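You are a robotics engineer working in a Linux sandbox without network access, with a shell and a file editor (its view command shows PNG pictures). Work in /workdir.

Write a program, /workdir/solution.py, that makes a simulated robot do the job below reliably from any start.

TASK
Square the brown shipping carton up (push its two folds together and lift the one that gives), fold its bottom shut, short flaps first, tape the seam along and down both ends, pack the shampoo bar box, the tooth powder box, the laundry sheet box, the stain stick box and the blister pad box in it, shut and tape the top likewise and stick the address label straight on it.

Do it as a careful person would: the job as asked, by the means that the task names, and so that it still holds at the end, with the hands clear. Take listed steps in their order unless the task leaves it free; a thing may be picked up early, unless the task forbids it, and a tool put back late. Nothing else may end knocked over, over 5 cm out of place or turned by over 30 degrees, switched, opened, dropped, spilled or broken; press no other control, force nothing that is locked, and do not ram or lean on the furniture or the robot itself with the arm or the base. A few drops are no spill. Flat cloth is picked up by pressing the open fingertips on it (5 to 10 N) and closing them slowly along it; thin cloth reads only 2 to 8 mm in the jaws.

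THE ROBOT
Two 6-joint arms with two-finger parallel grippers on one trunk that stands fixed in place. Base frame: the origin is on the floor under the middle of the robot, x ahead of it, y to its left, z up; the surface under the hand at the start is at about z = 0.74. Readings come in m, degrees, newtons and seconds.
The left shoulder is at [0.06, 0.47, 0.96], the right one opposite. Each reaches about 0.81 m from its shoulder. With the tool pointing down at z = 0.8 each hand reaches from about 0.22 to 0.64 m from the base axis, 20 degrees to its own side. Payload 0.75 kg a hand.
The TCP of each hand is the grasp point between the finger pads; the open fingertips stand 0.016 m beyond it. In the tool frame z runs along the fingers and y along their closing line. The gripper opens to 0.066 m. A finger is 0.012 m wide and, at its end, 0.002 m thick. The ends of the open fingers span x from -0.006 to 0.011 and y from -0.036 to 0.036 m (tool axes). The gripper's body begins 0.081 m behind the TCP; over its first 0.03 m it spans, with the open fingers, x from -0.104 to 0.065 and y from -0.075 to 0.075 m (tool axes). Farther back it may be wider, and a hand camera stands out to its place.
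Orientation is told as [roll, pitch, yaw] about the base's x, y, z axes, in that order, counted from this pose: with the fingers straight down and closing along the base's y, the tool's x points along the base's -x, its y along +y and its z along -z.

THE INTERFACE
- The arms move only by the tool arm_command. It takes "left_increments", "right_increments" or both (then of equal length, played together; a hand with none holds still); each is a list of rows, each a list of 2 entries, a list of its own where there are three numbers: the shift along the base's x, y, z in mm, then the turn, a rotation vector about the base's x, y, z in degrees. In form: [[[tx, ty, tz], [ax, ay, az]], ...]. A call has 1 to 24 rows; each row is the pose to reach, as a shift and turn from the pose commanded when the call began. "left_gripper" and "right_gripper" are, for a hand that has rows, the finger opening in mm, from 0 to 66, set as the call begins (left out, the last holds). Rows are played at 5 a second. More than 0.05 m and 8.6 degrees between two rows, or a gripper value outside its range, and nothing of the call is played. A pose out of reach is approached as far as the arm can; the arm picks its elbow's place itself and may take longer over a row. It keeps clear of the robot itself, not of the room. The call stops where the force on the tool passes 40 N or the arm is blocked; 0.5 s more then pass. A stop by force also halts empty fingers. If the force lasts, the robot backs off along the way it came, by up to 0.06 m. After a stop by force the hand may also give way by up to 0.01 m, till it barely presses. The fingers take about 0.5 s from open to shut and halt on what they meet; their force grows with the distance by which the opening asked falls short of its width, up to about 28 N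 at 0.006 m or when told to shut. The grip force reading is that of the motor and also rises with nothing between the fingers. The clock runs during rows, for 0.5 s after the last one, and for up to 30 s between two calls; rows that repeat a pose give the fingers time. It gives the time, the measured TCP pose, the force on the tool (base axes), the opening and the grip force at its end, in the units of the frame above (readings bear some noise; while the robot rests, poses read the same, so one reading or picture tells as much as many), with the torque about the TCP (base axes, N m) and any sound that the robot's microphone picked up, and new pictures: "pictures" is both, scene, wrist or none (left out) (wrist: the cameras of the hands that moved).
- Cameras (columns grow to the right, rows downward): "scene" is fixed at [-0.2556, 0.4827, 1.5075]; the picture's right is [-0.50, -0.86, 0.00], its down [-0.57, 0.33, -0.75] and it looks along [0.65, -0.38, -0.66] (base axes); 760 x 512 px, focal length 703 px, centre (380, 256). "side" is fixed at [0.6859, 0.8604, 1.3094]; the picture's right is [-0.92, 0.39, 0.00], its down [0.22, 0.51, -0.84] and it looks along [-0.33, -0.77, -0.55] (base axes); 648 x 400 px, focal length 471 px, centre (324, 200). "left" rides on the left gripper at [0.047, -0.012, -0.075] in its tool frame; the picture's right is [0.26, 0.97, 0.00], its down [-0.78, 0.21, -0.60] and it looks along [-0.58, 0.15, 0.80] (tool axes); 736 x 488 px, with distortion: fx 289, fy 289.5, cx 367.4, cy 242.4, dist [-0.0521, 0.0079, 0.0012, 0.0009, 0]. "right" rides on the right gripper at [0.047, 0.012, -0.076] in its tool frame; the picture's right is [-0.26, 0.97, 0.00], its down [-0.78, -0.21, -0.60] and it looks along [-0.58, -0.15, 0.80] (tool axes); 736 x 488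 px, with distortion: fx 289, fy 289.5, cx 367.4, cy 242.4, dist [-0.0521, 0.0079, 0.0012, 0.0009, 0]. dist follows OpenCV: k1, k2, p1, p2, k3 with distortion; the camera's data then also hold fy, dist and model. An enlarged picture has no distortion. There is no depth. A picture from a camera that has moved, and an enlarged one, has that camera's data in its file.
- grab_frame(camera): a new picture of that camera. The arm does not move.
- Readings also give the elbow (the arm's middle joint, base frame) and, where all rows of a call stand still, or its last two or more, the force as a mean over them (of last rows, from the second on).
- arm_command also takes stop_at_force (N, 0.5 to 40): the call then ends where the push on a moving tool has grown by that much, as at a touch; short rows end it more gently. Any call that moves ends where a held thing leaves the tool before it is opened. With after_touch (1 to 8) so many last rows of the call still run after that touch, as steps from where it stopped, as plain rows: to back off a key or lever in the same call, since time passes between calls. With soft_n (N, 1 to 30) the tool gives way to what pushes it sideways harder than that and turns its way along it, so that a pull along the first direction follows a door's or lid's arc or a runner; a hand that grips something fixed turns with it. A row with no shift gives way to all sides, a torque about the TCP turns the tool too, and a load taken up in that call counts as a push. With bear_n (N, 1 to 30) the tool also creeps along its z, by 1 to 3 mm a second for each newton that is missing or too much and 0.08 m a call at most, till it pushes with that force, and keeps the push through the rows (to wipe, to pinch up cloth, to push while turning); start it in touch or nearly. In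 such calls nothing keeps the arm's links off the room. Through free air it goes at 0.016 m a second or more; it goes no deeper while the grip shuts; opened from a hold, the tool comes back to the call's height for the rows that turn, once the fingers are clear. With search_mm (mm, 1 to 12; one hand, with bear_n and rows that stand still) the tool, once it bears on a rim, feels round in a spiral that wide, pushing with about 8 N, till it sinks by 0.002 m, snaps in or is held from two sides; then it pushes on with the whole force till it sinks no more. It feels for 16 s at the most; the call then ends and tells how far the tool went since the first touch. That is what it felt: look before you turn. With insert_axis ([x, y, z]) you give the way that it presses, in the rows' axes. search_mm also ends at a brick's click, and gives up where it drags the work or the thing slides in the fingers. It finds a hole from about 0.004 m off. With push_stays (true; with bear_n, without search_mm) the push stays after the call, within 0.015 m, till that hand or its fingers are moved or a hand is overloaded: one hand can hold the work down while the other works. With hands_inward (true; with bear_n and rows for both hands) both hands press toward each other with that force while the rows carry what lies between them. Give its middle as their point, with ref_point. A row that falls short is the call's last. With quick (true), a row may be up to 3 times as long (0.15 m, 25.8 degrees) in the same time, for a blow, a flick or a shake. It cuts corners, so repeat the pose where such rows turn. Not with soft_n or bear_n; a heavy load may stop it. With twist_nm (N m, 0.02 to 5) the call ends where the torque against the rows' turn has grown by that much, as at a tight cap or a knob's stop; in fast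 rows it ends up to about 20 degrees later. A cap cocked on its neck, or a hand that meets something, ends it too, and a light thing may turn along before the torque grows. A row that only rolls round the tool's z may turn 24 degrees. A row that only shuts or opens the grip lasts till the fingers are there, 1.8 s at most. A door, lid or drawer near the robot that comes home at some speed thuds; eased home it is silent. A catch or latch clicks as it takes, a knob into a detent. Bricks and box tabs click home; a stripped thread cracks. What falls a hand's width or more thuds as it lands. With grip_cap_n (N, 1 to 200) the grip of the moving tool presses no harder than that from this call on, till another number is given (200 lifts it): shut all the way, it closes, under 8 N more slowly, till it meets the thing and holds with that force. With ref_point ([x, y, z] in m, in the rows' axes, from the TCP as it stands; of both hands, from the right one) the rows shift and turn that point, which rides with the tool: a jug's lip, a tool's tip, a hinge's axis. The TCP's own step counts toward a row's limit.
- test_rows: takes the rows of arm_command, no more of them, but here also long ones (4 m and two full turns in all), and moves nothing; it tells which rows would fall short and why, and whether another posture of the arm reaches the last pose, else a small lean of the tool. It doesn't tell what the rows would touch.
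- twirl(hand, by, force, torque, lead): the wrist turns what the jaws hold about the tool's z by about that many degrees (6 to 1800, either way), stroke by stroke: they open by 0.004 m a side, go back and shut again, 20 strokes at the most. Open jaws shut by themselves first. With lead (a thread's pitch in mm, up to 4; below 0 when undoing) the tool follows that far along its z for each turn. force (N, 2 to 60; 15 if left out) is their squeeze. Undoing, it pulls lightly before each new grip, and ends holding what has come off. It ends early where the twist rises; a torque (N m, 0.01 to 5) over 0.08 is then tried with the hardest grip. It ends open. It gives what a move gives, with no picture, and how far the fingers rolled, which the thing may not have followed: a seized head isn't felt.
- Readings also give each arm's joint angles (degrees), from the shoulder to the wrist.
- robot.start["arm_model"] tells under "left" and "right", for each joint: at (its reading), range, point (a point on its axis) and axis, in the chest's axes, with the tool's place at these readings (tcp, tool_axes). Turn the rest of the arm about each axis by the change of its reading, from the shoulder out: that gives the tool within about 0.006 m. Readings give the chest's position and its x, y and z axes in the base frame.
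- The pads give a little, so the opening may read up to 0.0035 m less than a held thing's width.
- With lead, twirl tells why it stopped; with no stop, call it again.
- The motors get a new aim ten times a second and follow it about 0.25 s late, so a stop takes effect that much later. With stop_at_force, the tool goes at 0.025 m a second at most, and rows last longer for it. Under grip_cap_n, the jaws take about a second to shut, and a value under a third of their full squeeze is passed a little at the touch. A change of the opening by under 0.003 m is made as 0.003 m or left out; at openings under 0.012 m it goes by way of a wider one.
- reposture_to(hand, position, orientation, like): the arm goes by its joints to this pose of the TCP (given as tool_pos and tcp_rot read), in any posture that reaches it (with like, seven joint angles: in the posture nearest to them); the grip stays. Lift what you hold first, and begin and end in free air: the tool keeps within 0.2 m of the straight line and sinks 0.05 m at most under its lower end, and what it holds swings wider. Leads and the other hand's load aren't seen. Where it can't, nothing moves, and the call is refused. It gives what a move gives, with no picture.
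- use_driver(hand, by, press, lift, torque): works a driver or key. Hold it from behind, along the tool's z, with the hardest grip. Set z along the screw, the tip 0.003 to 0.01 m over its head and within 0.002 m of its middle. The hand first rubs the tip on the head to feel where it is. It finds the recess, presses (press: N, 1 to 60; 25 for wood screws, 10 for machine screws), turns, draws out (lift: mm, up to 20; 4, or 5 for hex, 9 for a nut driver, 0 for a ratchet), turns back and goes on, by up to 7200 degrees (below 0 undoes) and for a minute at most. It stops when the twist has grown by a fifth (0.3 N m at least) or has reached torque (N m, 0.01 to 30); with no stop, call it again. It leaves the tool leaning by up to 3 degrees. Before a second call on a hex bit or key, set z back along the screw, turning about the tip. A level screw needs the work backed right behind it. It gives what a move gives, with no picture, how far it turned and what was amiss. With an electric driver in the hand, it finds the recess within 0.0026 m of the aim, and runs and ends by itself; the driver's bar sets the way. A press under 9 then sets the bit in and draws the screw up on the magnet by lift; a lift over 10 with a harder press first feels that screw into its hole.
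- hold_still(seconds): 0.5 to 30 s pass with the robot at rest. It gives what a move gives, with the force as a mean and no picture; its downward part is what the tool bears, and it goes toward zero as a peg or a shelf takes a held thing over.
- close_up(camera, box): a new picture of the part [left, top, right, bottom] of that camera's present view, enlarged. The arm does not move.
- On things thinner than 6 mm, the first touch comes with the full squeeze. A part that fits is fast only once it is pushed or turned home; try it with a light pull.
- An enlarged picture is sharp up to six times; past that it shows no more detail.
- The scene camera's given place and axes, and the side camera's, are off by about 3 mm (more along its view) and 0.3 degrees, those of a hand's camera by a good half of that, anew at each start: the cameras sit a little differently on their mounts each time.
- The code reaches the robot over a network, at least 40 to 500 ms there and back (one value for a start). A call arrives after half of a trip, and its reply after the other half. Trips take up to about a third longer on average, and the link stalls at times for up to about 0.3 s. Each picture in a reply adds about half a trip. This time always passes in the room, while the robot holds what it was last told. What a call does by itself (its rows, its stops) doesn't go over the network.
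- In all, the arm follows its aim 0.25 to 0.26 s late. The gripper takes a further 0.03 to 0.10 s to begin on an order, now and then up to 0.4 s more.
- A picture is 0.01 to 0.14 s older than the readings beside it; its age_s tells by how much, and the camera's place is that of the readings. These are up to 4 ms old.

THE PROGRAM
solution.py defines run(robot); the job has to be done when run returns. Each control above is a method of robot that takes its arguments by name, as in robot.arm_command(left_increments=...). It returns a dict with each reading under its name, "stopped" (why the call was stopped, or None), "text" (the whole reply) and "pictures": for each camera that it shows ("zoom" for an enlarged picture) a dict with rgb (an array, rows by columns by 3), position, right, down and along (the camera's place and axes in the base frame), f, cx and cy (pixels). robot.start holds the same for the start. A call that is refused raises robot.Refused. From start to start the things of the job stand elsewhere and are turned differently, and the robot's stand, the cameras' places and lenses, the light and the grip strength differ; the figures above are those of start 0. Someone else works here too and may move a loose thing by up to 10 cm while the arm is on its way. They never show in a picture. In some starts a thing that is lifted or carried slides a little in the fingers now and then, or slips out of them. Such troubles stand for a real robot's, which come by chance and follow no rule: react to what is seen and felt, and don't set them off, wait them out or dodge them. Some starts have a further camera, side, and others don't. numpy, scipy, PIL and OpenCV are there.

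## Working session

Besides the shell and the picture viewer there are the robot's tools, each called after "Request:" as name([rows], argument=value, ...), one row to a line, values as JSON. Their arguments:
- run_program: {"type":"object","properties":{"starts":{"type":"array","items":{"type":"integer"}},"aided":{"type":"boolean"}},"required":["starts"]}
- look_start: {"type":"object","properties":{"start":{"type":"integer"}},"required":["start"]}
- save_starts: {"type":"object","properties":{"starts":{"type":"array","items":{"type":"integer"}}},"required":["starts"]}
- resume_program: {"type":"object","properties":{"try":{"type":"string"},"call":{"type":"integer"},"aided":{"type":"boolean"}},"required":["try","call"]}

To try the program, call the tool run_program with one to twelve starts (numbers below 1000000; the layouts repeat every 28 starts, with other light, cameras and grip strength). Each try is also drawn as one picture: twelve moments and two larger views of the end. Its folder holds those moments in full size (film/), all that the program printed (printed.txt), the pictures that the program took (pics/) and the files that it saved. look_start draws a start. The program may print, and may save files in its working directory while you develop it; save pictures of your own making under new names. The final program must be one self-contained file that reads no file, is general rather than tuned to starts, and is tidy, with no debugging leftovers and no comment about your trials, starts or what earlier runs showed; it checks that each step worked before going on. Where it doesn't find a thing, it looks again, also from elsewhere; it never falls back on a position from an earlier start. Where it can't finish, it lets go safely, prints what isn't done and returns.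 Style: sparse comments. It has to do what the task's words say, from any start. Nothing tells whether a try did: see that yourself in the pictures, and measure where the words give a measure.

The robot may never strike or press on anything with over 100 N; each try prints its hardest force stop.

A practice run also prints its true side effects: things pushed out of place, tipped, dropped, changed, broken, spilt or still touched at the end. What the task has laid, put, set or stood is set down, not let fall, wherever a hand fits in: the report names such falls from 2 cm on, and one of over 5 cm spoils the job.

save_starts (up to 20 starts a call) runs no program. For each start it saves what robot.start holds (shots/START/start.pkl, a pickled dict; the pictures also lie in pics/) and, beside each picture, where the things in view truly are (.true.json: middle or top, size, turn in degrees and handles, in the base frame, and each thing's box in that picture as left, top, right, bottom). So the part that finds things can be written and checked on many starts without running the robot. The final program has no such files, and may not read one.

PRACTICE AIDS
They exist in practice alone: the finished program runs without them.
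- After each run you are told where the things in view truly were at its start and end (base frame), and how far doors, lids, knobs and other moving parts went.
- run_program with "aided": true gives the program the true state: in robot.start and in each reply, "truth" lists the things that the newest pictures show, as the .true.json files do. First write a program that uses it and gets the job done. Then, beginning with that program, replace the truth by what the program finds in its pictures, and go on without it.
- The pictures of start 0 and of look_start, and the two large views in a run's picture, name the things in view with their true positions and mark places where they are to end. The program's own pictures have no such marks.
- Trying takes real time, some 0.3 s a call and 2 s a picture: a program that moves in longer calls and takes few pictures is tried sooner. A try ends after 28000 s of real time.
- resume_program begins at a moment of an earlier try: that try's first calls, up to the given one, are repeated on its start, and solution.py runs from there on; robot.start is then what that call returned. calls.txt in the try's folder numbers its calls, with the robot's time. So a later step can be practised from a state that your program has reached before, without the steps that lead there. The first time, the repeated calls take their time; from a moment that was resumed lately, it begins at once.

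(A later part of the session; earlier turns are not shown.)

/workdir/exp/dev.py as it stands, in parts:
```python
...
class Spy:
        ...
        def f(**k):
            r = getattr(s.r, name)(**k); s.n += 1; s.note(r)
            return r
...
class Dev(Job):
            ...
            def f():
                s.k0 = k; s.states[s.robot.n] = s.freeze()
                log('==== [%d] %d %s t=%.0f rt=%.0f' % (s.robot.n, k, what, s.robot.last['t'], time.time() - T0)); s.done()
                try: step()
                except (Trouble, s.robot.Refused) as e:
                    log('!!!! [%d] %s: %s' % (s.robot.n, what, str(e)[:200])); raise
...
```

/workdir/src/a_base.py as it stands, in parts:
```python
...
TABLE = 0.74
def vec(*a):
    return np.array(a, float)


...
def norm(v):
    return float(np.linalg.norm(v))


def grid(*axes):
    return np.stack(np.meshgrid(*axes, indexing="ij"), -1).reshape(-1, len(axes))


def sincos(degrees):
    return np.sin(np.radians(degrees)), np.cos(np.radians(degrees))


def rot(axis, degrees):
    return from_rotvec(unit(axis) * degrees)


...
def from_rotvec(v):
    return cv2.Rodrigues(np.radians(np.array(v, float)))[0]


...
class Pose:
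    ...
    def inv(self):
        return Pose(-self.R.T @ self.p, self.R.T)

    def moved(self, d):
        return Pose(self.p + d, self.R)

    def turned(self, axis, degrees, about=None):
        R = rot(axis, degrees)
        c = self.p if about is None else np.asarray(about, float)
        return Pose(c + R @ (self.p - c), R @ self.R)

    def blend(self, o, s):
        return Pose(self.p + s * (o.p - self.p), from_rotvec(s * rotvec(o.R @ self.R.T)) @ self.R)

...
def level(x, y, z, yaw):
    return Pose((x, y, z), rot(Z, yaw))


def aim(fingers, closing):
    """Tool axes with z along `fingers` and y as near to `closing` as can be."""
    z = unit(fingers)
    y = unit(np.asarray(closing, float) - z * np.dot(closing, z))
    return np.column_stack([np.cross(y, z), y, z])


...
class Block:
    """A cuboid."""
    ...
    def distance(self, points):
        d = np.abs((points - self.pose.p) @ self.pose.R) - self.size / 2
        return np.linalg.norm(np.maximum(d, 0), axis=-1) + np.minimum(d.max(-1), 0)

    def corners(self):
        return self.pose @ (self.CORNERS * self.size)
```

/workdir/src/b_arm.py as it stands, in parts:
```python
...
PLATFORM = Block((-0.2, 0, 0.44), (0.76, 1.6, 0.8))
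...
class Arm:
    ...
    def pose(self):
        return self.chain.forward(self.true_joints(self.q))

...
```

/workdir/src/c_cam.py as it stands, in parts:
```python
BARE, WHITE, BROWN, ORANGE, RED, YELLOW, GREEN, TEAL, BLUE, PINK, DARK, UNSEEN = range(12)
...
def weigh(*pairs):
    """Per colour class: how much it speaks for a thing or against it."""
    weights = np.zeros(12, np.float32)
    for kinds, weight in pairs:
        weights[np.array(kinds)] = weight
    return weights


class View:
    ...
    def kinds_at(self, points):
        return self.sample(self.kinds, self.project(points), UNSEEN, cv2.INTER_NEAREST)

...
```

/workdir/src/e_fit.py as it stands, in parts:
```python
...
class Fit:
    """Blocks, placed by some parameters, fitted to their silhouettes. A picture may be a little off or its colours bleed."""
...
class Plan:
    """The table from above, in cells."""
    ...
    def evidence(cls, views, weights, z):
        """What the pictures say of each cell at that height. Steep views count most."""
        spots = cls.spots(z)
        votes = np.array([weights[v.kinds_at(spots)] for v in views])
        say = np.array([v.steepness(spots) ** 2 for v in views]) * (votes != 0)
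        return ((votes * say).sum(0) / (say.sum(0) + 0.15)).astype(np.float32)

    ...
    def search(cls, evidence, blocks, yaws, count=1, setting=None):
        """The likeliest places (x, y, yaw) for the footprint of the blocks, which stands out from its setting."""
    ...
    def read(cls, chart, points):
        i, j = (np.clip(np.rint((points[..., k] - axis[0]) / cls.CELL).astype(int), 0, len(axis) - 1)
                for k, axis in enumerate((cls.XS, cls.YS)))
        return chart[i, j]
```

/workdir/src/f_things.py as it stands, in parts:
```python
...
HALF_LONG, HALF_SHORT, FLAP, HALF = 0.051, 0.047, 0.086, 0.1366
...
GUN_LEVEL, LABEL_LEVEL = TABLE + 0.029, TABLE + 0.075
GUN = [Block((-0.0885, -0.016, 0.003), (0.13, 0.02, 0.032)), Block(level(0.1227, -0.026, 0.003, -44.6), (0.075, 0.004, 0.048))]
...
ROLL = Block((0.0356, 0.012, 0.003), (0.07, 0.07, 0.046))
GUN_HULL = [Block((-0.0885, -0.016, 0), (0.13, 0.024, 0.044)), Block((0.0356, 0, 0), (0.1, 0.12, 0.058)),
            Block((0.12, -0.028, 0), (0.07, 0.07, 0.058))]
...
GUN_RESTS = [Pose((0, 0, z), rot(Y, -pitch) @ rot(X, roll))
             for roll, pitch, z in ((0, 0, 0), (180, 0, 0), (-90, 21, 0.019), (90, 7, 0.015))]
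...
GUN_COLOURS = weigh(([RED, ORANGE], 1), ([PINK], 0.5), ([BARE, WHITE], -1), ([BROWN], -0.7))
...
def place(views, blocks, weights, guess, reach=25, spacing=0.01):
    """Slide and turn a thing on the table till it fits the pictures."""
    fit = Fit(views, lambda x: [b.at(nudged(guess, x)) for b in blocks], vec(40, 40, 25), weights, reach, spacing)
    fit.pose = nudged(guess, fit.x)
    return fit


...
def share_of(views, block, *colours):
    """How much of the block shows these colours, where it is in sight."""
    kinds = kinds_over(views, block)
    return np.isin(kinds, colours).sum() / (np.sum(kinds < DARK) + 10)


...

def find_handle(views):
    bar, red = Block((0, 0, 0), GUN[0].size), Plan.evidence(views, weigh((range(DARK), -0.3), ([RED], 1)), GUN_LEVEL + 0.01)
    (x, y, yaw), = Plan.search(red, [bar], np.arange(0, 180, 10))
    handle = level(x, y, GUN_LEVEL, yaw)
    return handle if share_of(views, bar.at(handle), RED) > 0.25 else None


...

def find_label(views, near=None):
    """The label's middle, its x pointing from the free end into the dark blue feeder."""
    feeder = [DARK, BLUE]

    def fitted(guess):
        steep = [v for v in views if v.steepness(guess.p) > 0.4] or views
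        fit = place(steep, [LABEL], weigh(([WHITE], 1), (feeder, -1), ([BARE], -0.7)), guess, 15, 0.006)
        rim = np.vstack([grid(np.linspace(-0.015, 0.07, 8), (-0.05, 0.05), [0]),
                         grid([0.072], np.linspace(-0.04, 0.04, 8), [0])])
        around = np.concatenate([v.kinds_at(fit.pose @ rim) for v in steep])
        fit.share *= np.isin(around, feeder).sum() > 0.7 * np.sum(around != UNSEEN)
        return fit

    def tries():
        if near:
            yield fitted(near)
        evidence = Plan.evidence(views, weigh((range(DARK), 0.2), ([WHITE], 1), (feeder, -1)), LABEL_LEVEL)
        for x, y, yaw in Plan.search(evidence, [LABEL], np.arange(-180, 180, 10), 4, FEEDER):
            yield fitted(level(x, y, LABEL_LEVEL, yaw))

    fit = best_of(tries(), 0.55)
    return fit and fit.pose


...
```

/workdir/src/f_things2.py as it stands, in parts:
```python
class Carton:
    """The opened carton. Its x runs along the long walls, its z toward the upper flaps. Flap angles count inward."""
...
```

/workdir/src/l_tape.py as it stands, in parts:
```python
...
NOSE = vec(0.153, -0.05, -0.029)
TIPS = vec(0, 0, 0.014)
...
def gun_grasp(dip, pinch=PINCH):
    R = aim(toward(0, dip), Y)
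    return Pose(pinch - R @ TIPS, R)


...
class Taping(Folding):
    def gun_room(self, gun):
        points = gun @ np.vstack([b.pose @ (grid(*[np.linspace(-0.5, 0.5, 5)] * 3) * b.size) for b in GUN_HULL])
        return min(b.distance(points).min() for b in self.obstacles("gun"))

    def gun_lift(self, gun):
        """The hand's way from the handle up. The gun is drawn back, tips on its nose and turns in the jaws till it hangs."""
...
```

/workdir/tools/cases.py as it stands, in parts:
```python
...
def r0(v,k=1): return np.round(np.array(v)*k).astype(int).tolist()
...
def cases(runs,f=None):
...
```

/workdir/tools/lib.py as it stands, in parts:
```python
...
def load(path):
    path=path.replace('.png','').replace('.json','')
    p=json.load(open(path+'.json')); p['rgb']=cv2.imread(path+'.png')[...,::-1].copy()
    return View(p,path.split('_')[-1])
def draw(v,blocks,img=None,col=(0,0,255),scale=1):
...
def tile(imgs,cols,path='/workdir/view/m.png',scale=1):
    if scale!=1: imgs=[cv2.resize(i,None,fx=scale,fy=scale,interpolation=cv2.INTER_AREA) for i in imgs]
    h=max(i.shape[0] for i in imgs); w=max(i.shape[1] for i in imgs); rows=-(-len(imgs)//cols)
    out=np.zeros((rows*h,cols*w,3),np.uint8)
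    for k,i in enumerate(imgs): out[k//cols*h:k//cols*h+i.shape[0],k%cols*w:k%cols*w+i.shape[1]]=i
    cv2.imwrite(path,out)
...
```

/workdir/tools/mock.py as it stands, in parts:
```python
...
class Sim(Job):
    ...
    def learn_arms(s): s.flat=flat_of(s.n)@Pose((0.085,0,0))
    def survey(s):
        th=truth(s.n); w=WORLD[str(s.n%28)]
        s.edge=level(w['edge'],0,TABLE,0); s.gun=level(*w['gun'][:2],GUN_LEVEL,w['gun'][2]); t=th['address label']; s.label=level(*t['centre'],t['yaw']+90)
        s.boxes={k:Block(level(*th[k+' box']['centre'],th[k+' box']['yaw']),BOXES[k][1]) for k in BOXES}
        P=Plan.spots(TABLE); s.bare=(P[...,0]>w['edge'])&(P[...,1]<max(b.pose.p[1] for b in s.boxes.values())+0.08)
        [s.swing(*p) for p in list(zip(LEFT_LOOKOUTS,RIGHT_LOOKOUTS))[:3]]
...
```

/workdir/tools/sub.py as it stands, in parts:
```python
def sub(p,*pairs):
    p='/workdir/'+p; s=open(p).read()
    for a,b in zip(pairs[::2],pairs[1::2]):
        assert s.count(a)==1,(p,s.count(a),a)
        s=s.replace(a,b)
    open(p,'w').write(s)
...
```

```bash
cd /workdir && cat > /tmp/t1.py <<'E'
exec(open('tools/cases.py').read().split('if __name__')[0])
def find_leaning_gun(views, near, verbose=True):
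    spots = grid(*[np.arange(c - 0.32, c + 0.32, 0.007) for c in near.p[:2]], np.arange(TABLE + 0.02, TABLE + 0.26, 0.007)).reshape(92, -1, 3)
    kinds = np.array([v.kinds_at(spots) for v in views])
    red = np.sum(kinds == RED, 0)
    cloud = spots[(red > 1) & (red > 2 * np.sum((kinds < DARK) & (kinds != RED), 0))]
    if len(cloud) < 20: return None
    middle = np.median(cloud, 0)
    cloud = cloud[np.linalg.norm(cloud - middle, axis=1) < 0.2]
    way = np.linalg.svd(cloud - middle, full_matrices=False)[2][0]
    print(len(cloud), r0(middle, 1000), way)
    out = []
    for d in (way, -way):
        butt = middle + d * np.percentile((cloud - middle) @ d, 2)
        for roll in range(0, 360, 30):
            R = rot(d, roll) @ aim(d, Y)[:, [2, 0, 1]]
            guess = Pose(butt - R @ vec(-0.15, -0.016, 0), R)
            out.append((share_of(views, GUN[0].at(guess), RED, PINK) + share_of(views, ROLL.at(guess), ORANGE, RED), roll, guess))
    out.sort(key=lambda o: -o[0])
    fits = []
    for sc, roll, guess in out[:8]:
        t0=time.time()
        at = lambda x, guess=guess: Pose(guess.p + x[:3] / 1000, from_rotvec(x[3:]) @ guess.R)
        fit = Fit(views, lambda x: [b.at(at(x)) for b in GUN], np.full(6, 25.), GUN_COLOURS, 25, 0.01)
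        fit.pose = g = at(fit.x)
        low = min((g @ b.corners())[:, 2].min() for b in GUN_HULL)
        print('  %.2f' % sc, roll, 'share %.2f' % fit.share, fit.support, r0(g.p, 1000), 'x', g.R[:, 0], 'z', g.R[:, 2], 'low %.3f' % low, 'doubt', fit.doubt, '%.2fs' % (time.time() - t0))
        fits.append(fit)
    return max(fits, key=lambda f: f.share).pose
cs = list(cases([(75, '731125')], 'find_gun'))
print([(c['tag'], [v['name'] for v in c['views_meta']] if 'views_meta' in c else '') for c in cs][:3], len(cs))
for i in (2, 3, 4, 8):
    c = cs[i]; V = c['views'](); print(c['tag'], [v.name for v in V])
    g = find_leaning_gun(V, c['a'][0])
    if i == 3:
        V = cs[2]['views']() + V; g = find_leaning_gun(V, c['a'][0])
        tile([draw(v, [b.at(g) for b in GUN[:4]], v.rgb[..., ::-1].copy(), (255, 0, 255)) for v in V], 2, scale=0.8)
E
python /tmp/t1.py 2>&1 | cut -c1-200
```

```text
[('075/731125#1 s1', ''), ('075/731125#35 s8', ''), ('075/731125#37 s8', '')] 18
075/731125#37 s8 ['scene', 'right']
611 [258, -339, 823] [ 0.92  0.28 -0.29]
  1.77 0 share 0.37 87 [308, -311, 809] x [ 0.93  0.32 -0.16] z [-0.28  0.94  0.22] low 0.731 doubt [2.1  2.   2.67 1.73 1.04 1.07] 0.05s
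  1.75 30 share 0.38 92 [310, -314, 807] x [ 0.94  0.27 -0.19] z [-0.22  0.94  0.26] low 0.727 doubt [2.12 2.   2.5  1.58 1.01 0.91] 0.05s
  1.75 330 share 0.30 60 [314, -330, 790] x [ 0.93  0.21 -0.31] z [-0.27  0.95 -0.17] low 0.702 doubt [2.28 2.18 2.69 1.79 1.09 1.34] 0.05s
  1.67 300 share 0.35 64 [316, -314, 809] x [ 0.87  0.38 -0.32] z [-0.39  0.11 -0.92] low 0.730 doubt [2.29 2.   3.21 2.53 1.   1.29] 0.05s
  1.67 60 share 0.78 113 [309, -322, 795] x [ 0.94  0.11 -0.34] z [0.27 0.38 0.88] low 0.715 doubt [2.   1.9  2.43 1.59 0.8  0.73] 0.05s
  1.61 270 share 0.38 62 [310, -310, 803] x [ 0.81  0.4  -0.42] z [-0.35 -0.24 -0.9 ] low 0.708 doubt [2.14 2.03 2.69 2.74 1.15 1.35] 0.05s
  1.54 90 share 0.80 115 [310, -322, 795] x [ 0.94  0.11 -0.34] z [0.27 0.38 0.88] low 0.715 doubt [2.   1.9  2.43 1.72 0.83 0.77] 0.05s
  1.54 240 share 0.42 69 [305, -312, 801] x [ 0.79  0.39 -0.48] z [-0.28 -0.47 -0.84] low 0.685 doubt [2.07 2.12 2.81 2.41 1.43 1.29] 0.05s
075/731125#38 s8 ['scene', 'right']
616 [261, -339, 830] [ 0.92  0.33 -0.22]
  1.75 0 share 0.51 90 [311, -331, 795] x [ 0.95  0.15 -0.29] z [-0.12  0.99  0.1 ] low 0.710 doubt [2.27 1.96 2.92 1.61 0.99 0.91] 0.05s
  1.75 330 share 0.50 85 [310, -328, 798] x [ 0.95  0.19 -0.26] z [-0.19  0.98  0.02] low 0.717 doubt [2.22 1.97 2.82 1.68 0.99 0.92] 0.05s
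  1.75 30 share 0.36 73 [310, -324, 803] x [ 0.97  0.14 -0.22] z [-0.01  0.87  0.5 ] low 0.719 doubt [2.28 2.06 2.72 2.04 0.96 0.88] 0.05s
  1.68 300 share 0.29 53 [323, -322, 816] x [ 0.93  0.31 -0.18] z [-0.32  0.45 -0.83] low 0.745 doubt [2.31 2.36 2.78 2.62 0.75 1.49] 0.05s
  1.61 60 share 0.89 134 [309, -319, 798] x [ 0.94  0.11 -0.33] z [0.27 0.37 0.89] low 0.719 doubt [1.8  1.88 2.55 2.02 1.08 0.93] 0.05s
  1.59 270 share 0.37 71 [314, -316, 812] x [ 0.86  0.43 -0.27] z [-0.36  0.16 -0.92] low 0.741 doubt [2.05 1.94 2.91 2.49 1.08 1.18] 0.05s
  1.47 240 share 0.55 98 [307, -309, 800] x [ 0.79  0.47 -0.4 ] z [-0.25 -0.34 -0.91] low 0.703 doubt [1.84 2.04 2.74 2.56 1.32 1.14] 0.05s
  1.46 90 share 0.91 135 [309, -320, 798] x [ 0.94  0.11 -0.33] z [0.28 0.36 0.89] low 0.718 doubt [1.81 1.88 2.55 1.96 1.07 0.87] 0.05s
2709 [244, -227, 921] [ 0.23 -0.7  -0.68]
  1.26 60 share 0.11 36 [267, -246, 881] x [-0.42  0.61  0.67] z [-0.68  0.27 -0.68] low 0.764 doubt [2.42 2.49 3.96 0.94 1.03 1.16] 0.08s
  1.24 30 share 0.39 196 [274, -237, 898] x [-0.26  0.72  0.64] z [-0.13  0.63 -0.77] low 0.781 doubt [2.3  2.21 3.03 0.97 1.16 1.14] 0.08s
  1.17 90 share 0.23 99 [257, -232, 882] x [ 0.38 -0.55 -0.74] z [ 0.76 -0.27  0.59] low 0.748 doubt [1.71 1.8  2.54 0.92 0.64 0.87] 0.08s
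  1.14 60 share 0.10 38 [231, -238, 895] x [ 0.16 -0.65 -0.74] z [ 0.84  0.49 -0.25] low 0.768 doubt [1.99 2.05 2.84 1.37 1.64 1.13] 0.08s
  1.13 120 share 0.20 101 [253, -231, 886] x [ 0.37 -0.56 -0.74] z [ 0.75 -0.29  0.59] low 0.751 doubt [1.8  1.79 2.49 0.81 0.79 0.81] 0.08s
  1.12 90 share 0.21 52 [276, -229, 880] x [-0.26  0.76  0.6 ] z [-0.7   0.28 -0.66] low 0.775 doubt [2.37 2.63 4.6  2.69 1.08 1.36] 0.08s
  1.11 240 share 0.16 53 [254, -249, 925] x [ 0.07 -0.85 -0.53] z [-0.95 -0.22  0.23] low 0.785 doubt [2.29 2.02 2.29 1.   3.63 2.72] 0.07s
  1.10 180 share 0.59 326 [237, -256, 907] x [-0.27  0.69  0.67] z [ 0.33 -0.59  0.74] low 0.786 doubt [8.06 5.25 2.93 0.55 2.69 2.77] 0.08s
075/731125#39 s8 ['scene', 'right']
610 [262, -342, 823] [ 0.92  0.26 -0.3 ]
  1.76 0 share 0.41 79 [307, -309, 811] x [ 0.93  0.32 -0.15] z [-0.28  0.92  0.27] low 0.734 doubt [2.1  2.06 2.74 2.08 1.15 1.25] 0.05s
  1.76 30 share 0.37 76 [310, -316, 805] x [ 0.95  0.25 -0.2 ] z [-0.18  0.94  0.3 ] low 0.724 doubt [2.2  2.26 2.9  2.26 1.13 1.36] 0.04s
  1.72 330 share 0.55 176 [312, -339, 789] x [ 0.94  0.1  -0.32] z [-0.1   0.99  0.02] low 0.704 doubt [2.33 2.03 2.93 1.67 0.93 1.21] 0.04s
  1.67 60 share 0.81 121 [309, -322, 795] x [ 0.94  0.1  -0.34] z [0.27 0.39 0.88] low 0.715 doubt [2.01 1.9  2.45 1.62 0.8  0.74] 0.04s
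  1.60 300 share 0.36 63 [320, -323, 816] x [ 0.93  0.31 -0.21] z [-0.33  0.44 -0.83] low 0.743 doubt [2.37 2.24 2.96 2.46 0.86 1.22] 0.04s
  1.51 90 share 0.78 111 [310, -322, 795] x [ 0.93  0.1  -0.34] z [0.28 0.39 0.88] low 0.714 doubt [2.   1.89 2.46 1.7  0.83 0.75] 0.04s
  1.51 270 share 0.39 64 [311, -310, 804] x [ 0.81  0.4  -0.42] z [-0.38 -0.18 -0.91] low 0.712 doubt [2.16 2.07 2.68 3.21 1.22 1.49] 0.04s
  1.43 240 share 0.44 71 [305, -311, 801] x [ 0.78  0.39 -0.49] z [-0.3  -0.45 -0.84] low 0.686 doubt [2.11 2.12 2.83 2.13 1.35 1.32] 0.04s
075/731125#44 s8 ['scene', 'right']
649 [263, -328, 830] [ 0.93  0.32 -0.19]
  1.68 0 share 0.48 85 [310, -318, 797] x [ 0.95  0.22 -0.22] z [-0.15  0.94  0.31] low 0.714 doubt [2.47 2.44 3.69 2.68 1.49 1.49] 0.04s
  1.67 30 share 0.55 93 [308, -312, 804] x [ 0.95  0.11 -0.29] z [-0.01  0.95  0.32] low 0.716 doubt [2.81 2.63 4.17 2.72 1.59 1.15] 0.04s
  1.64 330 share 0.47 138 [314, -332, 793] x [ 0.94  0.05 -0.33] z [-0.14  0.96 -0.24] low 0.703 doubt [2.85 3.04 4.69 2.06 1.33 1.14] 0.05s
  1.59 300 share 0.36 57 [316, -301, 816] x [ 0.87  0.39 -0.29] z [-0.37  0.14 -0.92] low 0.743 doubt [2.35 2.53 3.41 3.31 1.84 1.41] 0.04s
  1.53 60 share 0.82 146 [312, -315, 795] x [ 0.94  0.08 -0.34] z [0.29 0.37 0.88] low 0.715 doubt [2.29 2.17 3.14 2.18 1.5  1.16] 0.04s
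  1.46 270 share 0.47 77 [313, -297, 808] x [ 0.82  0.33 -0.47] z [-0.4  -0.24 -0.88] low 0.706 doubt [2.41 2.35 3.58 2.37 1.49 1.1 ] 0.04s
  1.40 90 share 0.82 144 [311, -315, 795] x [ 0.93  0.07 -0.36] z [0.31 0.33 0.89] low 0.712 doubt [2.31 2.18 3.12 1.98 1.43 0.83] 0.04s
  1.36 240 share 0.48 82 [313, -299, 806] x [ 0.82  0.33 -0.47] z [-0.39 -0.29 -0.88] low 0.701 doubt [2.38 2.59 3.88 2.66 1.5  1.3 ] 0.04s
```

```bash
cd /workdir && cat tools/mock.py | cut -c1-220; cat tools/mockall.sh
```

```text
"""Kinematic dry run of src/: python3 tools/mock.py START..."""
exec(open('/workdir/tools/lib.py').read())
VERB=os.environ.get('V')
def r0(v, k=1): return np.round(np.array(v) * k).astype(int).tolist()
def caller():
    f = sys._getframe(2); sw=False
    while f.f_code.co_name in ('move', 'both', 'swing', 'settle', 'feel', 'unwind', 'carry_gun', '<lambda>', '<listcomp>','watch','command'):
        sw|=f.f_code.co_name=='swing'; f = f.f_back
    return '%s:%d' % (f.f_code.co_name, f.f_lineno - f.f_code.co_firstlineno),sw
class Robot:
    class Refused(Exception): pass
    def __init__(s,n): s.start=start(n); s.t=0; s.n=0
    def arm_command(s,**a):
        s.n+=1; s.t+=0.2*len(a.get('left_increments') or a['right_increments'])+0.7
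        return dict(text='',heard='rip')
WORLD=json.load(open('/workdir/tools/world.json'))
real_command,real_read=Arm.command,Arm.read
def read(arm,reply):
    if 'left_tool_pos' in reply: return real_read(arm,reply)
    arm.q=arm.aim.copy()
Arm.read=read
def command(arm,pose):
    before=arm.aim.copy(); out=real_command(arm,pose); job.check(arm,pose,before); return out
Arm.command=command
class Blank:
    def __init__(s): s.hidden=[]
    def kinds_at(s,p): return np.full(len(p),-1)
class Sim(Job):
    def still_there(s,*a): pass
    def is_labelled(s): return s.label_turn is not None
    def stow(s,*a): s.stowing=s.left.cargo; super().stow(*a)
    def is_packed(s,name): super().is_packed(name); return True
    def __init__(s,n):
        super().__init__(Robot(n)); s.n=n; s.said={}; s.low={}; s.stowing=None
    def note(s,tag,what,value,text=''):
        k=(tag,what)
        if k not in s.said or value<s.said[k][0]: s.said[k]=(value,text)
    def check(s,arm,pose,before):
        tag,sw=caller(); tag+=arm.name[0]; carry=sys._getframe(4).f_code.co_name=='carry_gun' or sys._getframe(5).f_code.co_name=='carry_gun'; sw|=carry; tag+='c'*carry
        q,m=arm.chain.solve(pose,arm.aim)
        if m<2: s.note(tag,'limit',m,r0(q))
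        if q[4]<6: s.note(tag,'straight',q[4],r0(q))
        if np.abs(arm.aim-before).max()>30: s.note(tag,'jump',-np.abs(arm.aim-before).max(),r0(before)+r0(arm.aim))
        pts=lambda a,p,q: np.vstack([np.linspace(*a.chain.links(q)[0][[4,2]],6),p@np.vstack([BODY,fingers(a.width),*[b.corners() for b in a.held]])])
        P=pts(arm,pose,q); R=np.r_[[0.035]*6,np.zeros(len(P)-6)]
        if arm.cargo=='gun' and not tag.startswith('take') and not (tag.startswith('put') and not carry):
            G=np.vstack([b.at(pose@s.grip).corners() for b in GUN_HULL]); P=np.vstack([P,G]); R=np.r_[R,np.zeros(len(G))]
        things={'platform':[PLATFORM],**{k[:2]:[b] for k,b in s.boxes.items() if k not in (s.left.cargo,s.right.cargo,s.stowing)}}
        if s.gun and s.right.cargo!='gun' and not tag.startswith(('take_gun','put_gun')): things['gun']=[b.at(s.gun) for b in GUN_HULL]
        if s.label and not tag.startswith('take_label'): things['feeder']=[FEEDER.at(s.label)]
        if s.carton and (sw or tag.startswith(('pick','put_','take'))): things['carton']=s.carton.blocks()
        for k,bs in things.items():
            if tag.startswith(('pick','pull_in','put_down','set_down')) and len(k)==2 and not sw: continue
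            d=min((b.distance(P)-R).min() for b in bs)
            if d<0.004: s.note(tag,k,d*1000)
        if P[6:6+len(BODY),2].min()<TABLE+0.004: s.note(tag,'table',1000*(P[6:6+len(BODY),2].min()-TABLE))
        o=s.left if arm is s.right else s.right; Q=pts(o,o.goal,o.aim)
        d=(np.linalg.norm(P[:,None]-Q,axis=2)-R[:,None]-np.r_[[0.035]*6,np.zeros(len(Q)-6)]).min()
        if d<0.025: s.note(tag,'arms',d*1000)
        if s.carton and not tag.startswith(('pick','put_','take','set_down','pull_in')):
            for p in P[P[:,2]<TABLE+0.09]:
                k=tuple(r0((p-s.place.p)[:2]/0.03)); s.low[k]=min(s.low.get(k,9),p[2]-TABLE)
    def move(s,left=None,right=None,**k):
        ok=super().move(left,right,**k); tag=caller()[0]
        for h,w in (k.get('grip') or {}).items():
            s.arms[h].width=w/1000
            if w==0 and tag.startswith('pick'): s.arms[h].width=sys._getframe(1).f_locals['box'].size[1]
            if w==0 and tag.startswith('take_gun'): s.arms[h].width=0.02
        return ok
    def feel(s,*arms,first=0.006,**k): s.move(**{a.name:a.goal.moved(-first*Z) for a in arms}); return True
    def picture(s,name,*a,**k): s.robot.t+=0.5; s.robot.n+=1; return Blank()
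    def learn_arms(s): s.flat=flat_of(s.n)@Pose((0.085,0,0))
    def survey(s):
        th=truth(s.n); w=WORLD[str(s.n%28)]
        s.edge=level(w['edge'],0,TABLE,0); s.gun=level(*w['gun'][:2],GUN_LEVEL,w['gun'][2]); t=th['address label']; s.label=level(*t['centre'],t['yaw']+90)
        s.boxes={k:Block(level(*th[k+' box']['centre'],th[k+' box']['yaw']),BOXES[k][1]) for k in BOXES}
        P=Plan.spots(TABLE); s.bare=(P[...,0]>w['edge'])&(P[...,1]<max(b.pose.p[1] for b in s.boxes.values())+0.08)
        [s.swing(*p) for p in list(zip(LEFT_LOOKOUTS,RIGHT_LOOKOUTS))[:3]]
    def pull_in(s,arm,name,far): s.events.append('pull:%s %d'%(name[:2],1000*far)); super().pull_in(arm,name,far)
    def pick(s,arm,name,*a):
        if caller()[0].startswith('put_aside') or sys._getframe(1).f_code.co_name=='put_aside': s.events.append(arm.name[0]+':'+name[:2])
        return super().pick(arm,name,*a)
    def drag(s,f,g): s.events.append('drag%s/%d'%(r0((g.p-f.p)[:2],100),g.yaw-f.yaw)); super().drag(f,g)
    def back_off(s): raise SystemExit
    def attempt(s,step):
        t=s.robot.t
        try: step()
        except Trouble as e: return str(e)
        if VERB: print('  %s %.0fs'%(getattr(step,'func',step).__name__,s.robot.t-t))
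share_of=lambda *a: 1
find_flat=lambda v: job.flat
find_carton=lambda v,g,**k: g
find_box=lambda v,name,near=None,mask=1: near
find_held_gun=lambda v,tool: None
find_held_label=lambda v,p: (vec(0,0,0),0)
find_bare=lambda v,c: np.zeros(7,bool)
find_gun=find_label=lambda v,near=None,fell=0: near
if __name__=='__main__':
  for n in map(int,sys.argv[1:]):
    job=Sim(n); job.events=[]; t0=time.time(); job.work()
    print('==',n,'place',r0(job.place.p[:2],100),'berth',r0(job.berth.p[:2],100),*job.events,'| calls',job.robot.n,'t %.0f'%job.robot.t,'cpu %.0f'%(time.time()-t0))
    print('   ','; '.join('%s %s %.0f%s'%(*k,v[0],' %s'%v[1] if VERB and v[1] else '') for k,v in job.said.items()),flush=True)
    if os.environ.get('LOW'):
        for i in range(8,-9,-1): print('%3d'%(3*i),' '.join('%2d'%(1000*job.low[i,j]) if (i,j) in job.low else ' .' for j in range(14,-15,-1)))
#!/bin/bash
cd /workdir; export OMP_NUM_THREADS=1 OPENBLAS_NUM_THREADS=1
(python tools/mock.py $(seq 0 2 27) > /tmp/a.txt 2>&1 &  python tools/mock.py $(seq 1 2 27) > /tmp/b.txt 2>&1; wait); cat /tmp/a.txt /tmp/b.txt | sed -e 's/| calls.*//' -e 's/roll_over:[0-9]*r gun 4;\?//g' | grep -v '^ *$' | cut -c1-${1:-500}
```

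```bash
cd /workdir && cat > /tmp/t2.py <<'E'
exec(open('tools/mock.py').read().split("if __name__")[0])
import inspect
def gun_way(job, gun):
    """gun poses along the chosen lift"""
    path = job.gun_lift(gun); pinch = job.grip.inv() @ TIPS
    hang = np.degrees(np.arctan2(-job.grip.R[0, 0], job.grip.R[2, 0]))
    H = gun.inv() @ path[0]; dip = np.degrees(np.arctan2(-H.R[2, 2], H.R[0, 2]))
    G = [p @ gun_grasp(dip * (1 - s) + hang * s, pinch).inv() for p, s in zip(path[:9], np.linspace(0, 1, 9))] + [path[9] @ job.grip]
    return path, G, dip
pts = np.vstack([b.pose @ (grid(*[np.linspace(-0.5, 0.5, 7)] * 3) * b.size) for b in GUN])
for n in range(28):
    job = Sim(n); job.events = []; job.learn_arms(); job.survey(); job.carton = Carton(level(0.36, 0, TABLE + HALF, 90)) if 0 else None
    path, G, dip = gun_way(job, job.gun)
    dense = [a.blend(b, s) for a, b in zip(G, G[1:]) for s in (0, 0.33, 0.66)]
    d = [PLATFORM.distance(g @ pts).min() for g in dense]
    drag = (G[8] @ NOSE) - (G[0] @ NOSE)
    print(n, r0(job.gun.p[:2], 1000), round(job.gun.yaw), 'edge', r0(job.edge.p[0],1000), 'drag', r0(drag[:2], 1000), 'dip', round(dip), 'platform gap %.0f at s=%.2f' % (1000 * min(d), np.argmin(d) / 24))
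E
python /tmp/t2.py 2>&1 | cut -c1-200
```

```text
0 [514, -303] -3 edge 222 drag [-200, 10] dip 68 platform gap 77 at s=0.38
1 [351, -403] 20 edge 230 drag [-39, -9] dip 84 platform gap 24 at s=0.12
2 [406, -264] 10 edge 224 drag [0, 0] dip 76 platform gap 76 at s=0.00
3 [466, -323] 10 edge 260 drag [0, 0] dip 76 platform gap 136 at s=0.00
4 [469, -345] 12 edge 258 drag [0, 0] dip 76 platform gap 140 at s=0.00
5 [411, -330] 12 edge 210 drag [0, 0] dip 84 platform gap 82 at s=0.00
6 [488, -369] -3 edge 216 drag [0, 0] dip 76 platform gap 153 at s=0.00
7 [428, -295] 1 edge 182 drag [0, 0] dip 68 platform gap 95 at s=0.00
8 [469, -242] -3 edge 222 drag [0, 0] dip 68 platform gap 134 at s=0.00
9 [566, -255] 7 edge 300 drag [-74, -31] dip 68 platform gap 215 at s=0.29
10 [491, -158] 17 edge 256 drag [-32, -23] dip 68 platform gap 163 at s=0.12
11 [517, -241] 10 edge 306 drag [-39, -7] dip 68 platform gap 182 at s=0.12
12 [523, -298] 11 edge 308 drag [0, 0] dip 76 platform gap 193 at s=0.00
13 [460, -541] 12 edge 250 drag [-78, -17] dip 68 platform gap 109 at s=0.25
14 [378, -308] 19 edge 176 drag [0, 0] dip 84 platform gap 55 at s=0.00
15 [467, -188] 8 edge 258 drag [0, 0] dip 68 platform gap 136 at s=0.00
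16 [498, -207] 3 edge 228 drag [0, 0] dip 68 platform gap 165 at s=0.00
17 [380, -330] 5 edge 230 drag [-120, -10] dip 92 platform gap 5 at s=0.25
18 [516, -308] 10 edge 218 drag [0, 0] dip 76 platform gap 186 at s=0.00
19 [650, -163] 13 edge 360 drag [-142, -74] dip 68 platform gap 250 at s=0.50
20 [543, -231] -6 edge 220 drag [-36, -18] dip 68 platform gap 204 at s=0.12
21 [524, -174] 8 edge 308 drag [-67, -43] dip 68 platform gap 176 at s=0.25
22 [467, -349] 11 edge 256 drag [0, 0] dip 76 platform gap 137 at s=0.00
23 [440, -284] -3 edge 208 drag [0, 0] dip 68 platform gap 105 at s=0.00
24 [417, -341] 10 edge 228 drag [0, 0] dip 84 platform gap 87 at s=0.00
25 [470, -243] 9 edge 256 drag [0, 0] dip 68 platform gap 139 at s=0.00
26 [389, -216] 10 edge 248 drag [-39, -7] dip 68 platform gap 54 at s=0.12
27 [494, -168] 23 edge 224 drag [-33, -23] dip 68 platform gap 172 at s=0.12
```

```bash
cd /workdir && grep -a -E "see find_(gun|label)|see find_carton" runs/075_start731125/log.txt | head -14 | cut -c1-120; cat >> /tmp/t2.py <<'E'
E
cat > /tmp/t3.py <<'E'
exec(open('/tmp/t2.py').read().split("for n in range(28)")[0])
def back(v):
    if isinstance(v, tuple):
        if v[0] == 'arr': return np.array(v[1])
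        o = object.__new__(globals()[v[0]]); vars(o).update(back(v[1])); return o
    if isinstance(v, dict): return {k: back(x) for k, x in v.items()}
    return [back(x) for x in v] if isinstance(v, list) else v
for d in sorted(glob.glob('runs/07[345]_start*')):
    S = pickle.load(open(d + '/states.pkl', 'rb')); n = int(d.split('start')[1]) % 28; out = []
    for key, st in S.items():
        own = back(st['own'])
        if own['k0'] not in (8, 10, 21, 23) or not own.get('gun'): continue
        job = Sim(n); vars(job).update({k: own[k] for k in ('gun', 'label', 'boxes', 'carton')})
        path, G, dip = gun_way(job, job.gun)
        dense = [a.blend(b, s) for a, b in zip(G, G[1:]) for s in (0, 0.33, 0.66)]
        gap = [PLATFORM.distance(g @ pts).min() for g in dense]
        other = [job.gun_room(g) for g in dense]
        drag = (G[8] @ NOSE) - (G[0] @ NOSE)
        out.append('%d:%s %d/%d' % (own['k0'], r0(drag[:2], 100), 1000 * min(gap), 1000 * min(other[3:])))
        bad = min(gap) < 0.02 or min(other[3:]) < 0.002
        if bad: out[-1] += '!'
    if any('!' in o for o in out): print(d[5:], n, r0(job.gun.p[:2], 1000), round(job.gun.yaw), *out)
E
python /tmp/t3.py 2>&1 | cut -c1-200
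```

```text
  see find_gun [368, -299, 769]/-2
  see find_label [527, -456, 815]/21
  see find_carton [353, -45, 825]/-93 corner 72 flaps [1, 1, 0, -1]
  see find_carton [366, -7, 877]/-89 corner 71 flaps [1, 1, 2, -1]
  see find_carton [363, -8, 877]/-88 corner 87 flaps [-1, 55, 0, 56]
  see find_carton [362, -8, 877]/-85 corner 89 flaps [28, 81, 28, 80]
  see find_carton [359, -7, 877]/-82 corner 91 flaps [90, 90, 90, 90]
  see find_gun [368, -300, 769]/-2
  see find_carton [359, 3, 877]/-82 corner 91 flaps [53, 82, 52, 83]
  see find_gun NONE
  see find_gun [302, -316, 769]/-8
  see find_gun NONE
  see find_gun [303, -316, 769]/-7
  see find_carton [359, 3, 877]/-82 corner 90 flaps [53, 84, 52, 83]
/tmp/t3.py:9: DeprecationWarning: Pickle, copy, and deepcopy support will be removed from itertools in Python 3.14.
  S = pickle.load(open(d + '/states.pkl', 'rb')); n = int(d.split('start')[1]) % 28; out = []
073_start161817 5 [413, -326] 10 8:[0, 0] 73/69 10:[0, 0] 72/71 21:[0, 0] 72/71 21:[-4, -2] -94/214! 23:[0, 0] 82/68
073_start175953 1 [342, -409] 18 8:[-8, -2] 0/35! 10:[-4, -1] 12/25! 21:[-4, -1] 12/25! 23:[-4, -1] 12/25!
075_start731125 17 [311, -322] 8 8:[-8, 0] 10/30! 8:[0, 0] -19/34!
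```

```bash
cd /workdir && cat tools/sub.py | head -20; python - <<'E'
exec(open('tools/sub.py').read())
s=open('src/f_things.py').read()
a=s.index('def find_handle'); b=s.index('def find_label')
new='''def find_handle(views, rise=0.0):
    red = Plan.evidence(views, weigh((range(DARK), -0.3), ([RED], 1)), GUN_LEVEL + rise + 0.01)
    bar = Block((0, 0, 0), GUN[0].size)
    (x, y, yaw), = Plan.search(red, [bar], np.arange(0, 180, 10))
    handle = level(x, y, GUN_LEVEL + rise, yaw)
    return handle if share_of(views, bar.at(handle), RED) > 0.25 else None


def find_gun(views, near=None, fell=False):
    """Once it has fallen, the gun may rest in any way, lean on something and show its pale side plate."""
    weights, roll = GUN_COLOURS * (np.arange(len(GUN_COLOURS)) != WHITE if fell else 1), [ORANGE, RED, PINK] + [WHITE] * fell

    def checked(fit):
        fit.share *= share_of(views, GUN[0].at(fit.pose), RED, PINK) > 0.55 and share_of(views, ROLL.at(fit.pose), *roll) > 0.25
        return fit

    def lying(guess):
        return checked(place(views, GUN, weights, guess))

    def leaning(guess):
        at = lambda x: Pose(guess.p + x[:3] / 1000, from_rotvec(x[3:]) @ guess.R)
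        fit = Fit(views, lambda x: [b.at(at(x)) for b in GUN], np.full(6, 25.0), weights, 25, 0.01)
        fit.pose, fit.share = at(fit.x), fit.share ** 2
        return checked(fit)

    def tries():
        if near:
            yield lying(near) if near.R[2, 2] > 0.999 else leaning(near)
        handle = find_handle(views)
        for rest in GUN_RESTS[:None if fell else 1] if handle else ():
            yield from (lying(handle.turned(Z, turn) @ rest.moved(-(rest @ GUN[0].pose.p) * (1, 1, 0))) for turn in (0, 180))
        for x, y, yaw in Plan.search(Plan.evidence(views, weights, GUN_LEVEL + 0.015), GUN, np.arange(-180, 180, 10), 3):
            yield lying(level(x, y, GUN_LEVEL, yaw))
        for pitch in (0, 15, 30, 45) * fell:
            handle = find_handle(views, 0.24 * sincos(pitch)[0])
            for turn, spin in grid((0, 180), range(0, 360, 45)) if handle else ():
                yield leaning(handle.turned(Z, turn) @ Pose((0, 0, 0), rot(Y, pitch) @ rot(X, spin)) @ GUN[0].pose.inv())

    fit = best_of(tries(), 0.36, 20)
    return fit and fit.pose


'''
open('src/f_things.py','w').write(s[:a]+new+s[b:])
E
cat > /tmp/t4.py <<'E'
exec(open('tools/cases.py').read().split('if __name__')[0])
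plain=best_of
def best_of(fits,*a):
    fits=list(fits); ok=sorted(fits,key=lambda f:-f.share)
    flat=max([f.share for f in fits if len(f.x)==3]+[0]); lean=max([f.share for f in fits if len(f.x)==6]+[0])
    got=plain(fits,*a); print('   n',len(fits),'flat %.2f lean %.2f'%(flat,lean),end=' ')
    return got
for c in cases([73,74,75],'find_gun'):
    if len(c['a'])>1 and c['a'][1]:
        t=time.time(); V=c['views'](); g=find_gun(V,*c['a']); print(c['tag'],len(V),g and (r0(g.p,1000),round(g.yaw),g.R[2]),'%.1fs'%(time.time()-t))
E
python /tmp/t4.py 2>&1 | cut -c1-200
```

```text
def sub(p,*pairs):
    p='/workdir/'+p; s=open(p).read()
    for a,b in zip(pairs[::2],pairs[1::2]):
        assert s.count(a)==1,(p,s.count(a),a)
        s=s.replace(a,b)
    open(p,'w').write(s)
def between(p,a,b,new):
    p='/workdir/'+p; s=open(p).read(); i=s.index(a); j=s.index(b,i) if b else len(s)
    open(p,'w').write(s[:i]+new+s[j:])
   n 76 flat 0.74 lean 0.57 073/261851#32 s8 3 ([437, -297, 769], -3, array([0., 0., 1.])) 3.9s
   n 76 flat 0.66 lean 0.52 073/668756#51 s10 3 ([467, -377, 769], 17, array([0., 0., 1.])) 4.1s
   n 76 flat 0.67 lean 0.53 073/668756#52 s10 3 ([467, -377, 769], 17, array([0., 0., 1.])) 4.8s
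   n 60 flat 0.69 lean 0.45 074/301472#53 s10 3 ([439, -391, 769], 44, array([0., 0., 1.])) 4.0s
   n 60 flat 0.68 lean 0.46 074/301472#54 s10 3 ([439, -391, 769], 43, array([0., 0., 1.])) 4.6s
   n 76 flat 0.00 lean 0.60 075/731125#37 s8 2 ([310, -322, 795], 6, array([-0.34, -0.33,  0.88])) 4.1s
   n 76 flat 0.40 lean 0.82 075/731125#38 s8 2 ([309, -320, 797], 7, array([-0.33, -0.31,  0.89])) 3.4s
   n 76 flat 0.00 lean 0.58 075/731125#39 s8 2 ([310, -322, 795], 6, array([-0.34, -0.33,  0.88])) 4.4s
   n 76 flat 0.39 lean 0.80 075/731125#40 s8 2 ([309, -320, 797], 7, array([-0.33, -0.3 ,  0.89])) 3.9s
   n 76 flat 0.00 lean 0.61 075/731125#42 s8 2 ([311, -315, 794], 5, array([-0.34, -0.34,  0.88])) 3.7s
   n 76 flat 0.00 lean 0.83 075/731125#43 s8 2 ([311, -312, 798], 5, array([-0.33, -0.33,  0.89])) 3.8s
   n 76 flat 0.45 lean 0.71 075/731125#44 s8 2 ([312, -315, 793], 5, array([-0.35, -0.28,  0.89])) 4.2s
   n 76 flat 0.00 lean 0.56 075/731125#45 s8 2 ([306, -296, 813], 13, array([-0.21, -0.37,  0.91])) 4.5s
   n 76 flat 0.00 lean 0.69 075/731125#46 s8 2 ([311, -313, 798], 4, array([-0.34, -0.31,  0.89])) 3.6s
   n 76 flat 0.00 lean 0.79 075/731125#47 s8 2 ([311, -313, 797], 5, array([-0.32, -0.34,  0.88])) 3.1s
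   n 76 flat 0.00 lean 0.59 075/731125#49 s8 2 ([311, -315, 794], 4, array([-0.34, -0.31,  0.89])) 3.4s
   n 76 flat 0.00 lean 0.87 075/731125#50 s8 2 ([311, -313, 797], 5, array([-0.33, -0.3 ,  0.9 ])) 3.2s
   n 76 flat 0.00 lean 0.69 075/731125#51 s8 2 ([312, -314, 796], 5, array([-0.33, -0.34,  0.88])) 3.4s
   n 76 flat 0.00 lean 0.69 075/731125#53 s8 2 ([310, -313, 799], 2, array([-0.34, -0.32,  0.89])) 3.3s
   n 76 flat 0.34 lean 0.60 075/731125#54 s8 2 ([311, -312, 800], 5, array([-0.31, -0.34,  0.89])) 4.2s
   n 76 flat 0.00 lean 0.60 075/731125#55 s8 2 ([311, -314, 798], 5, array([-0.31, -0.38,  0.87])) 4.2s
```

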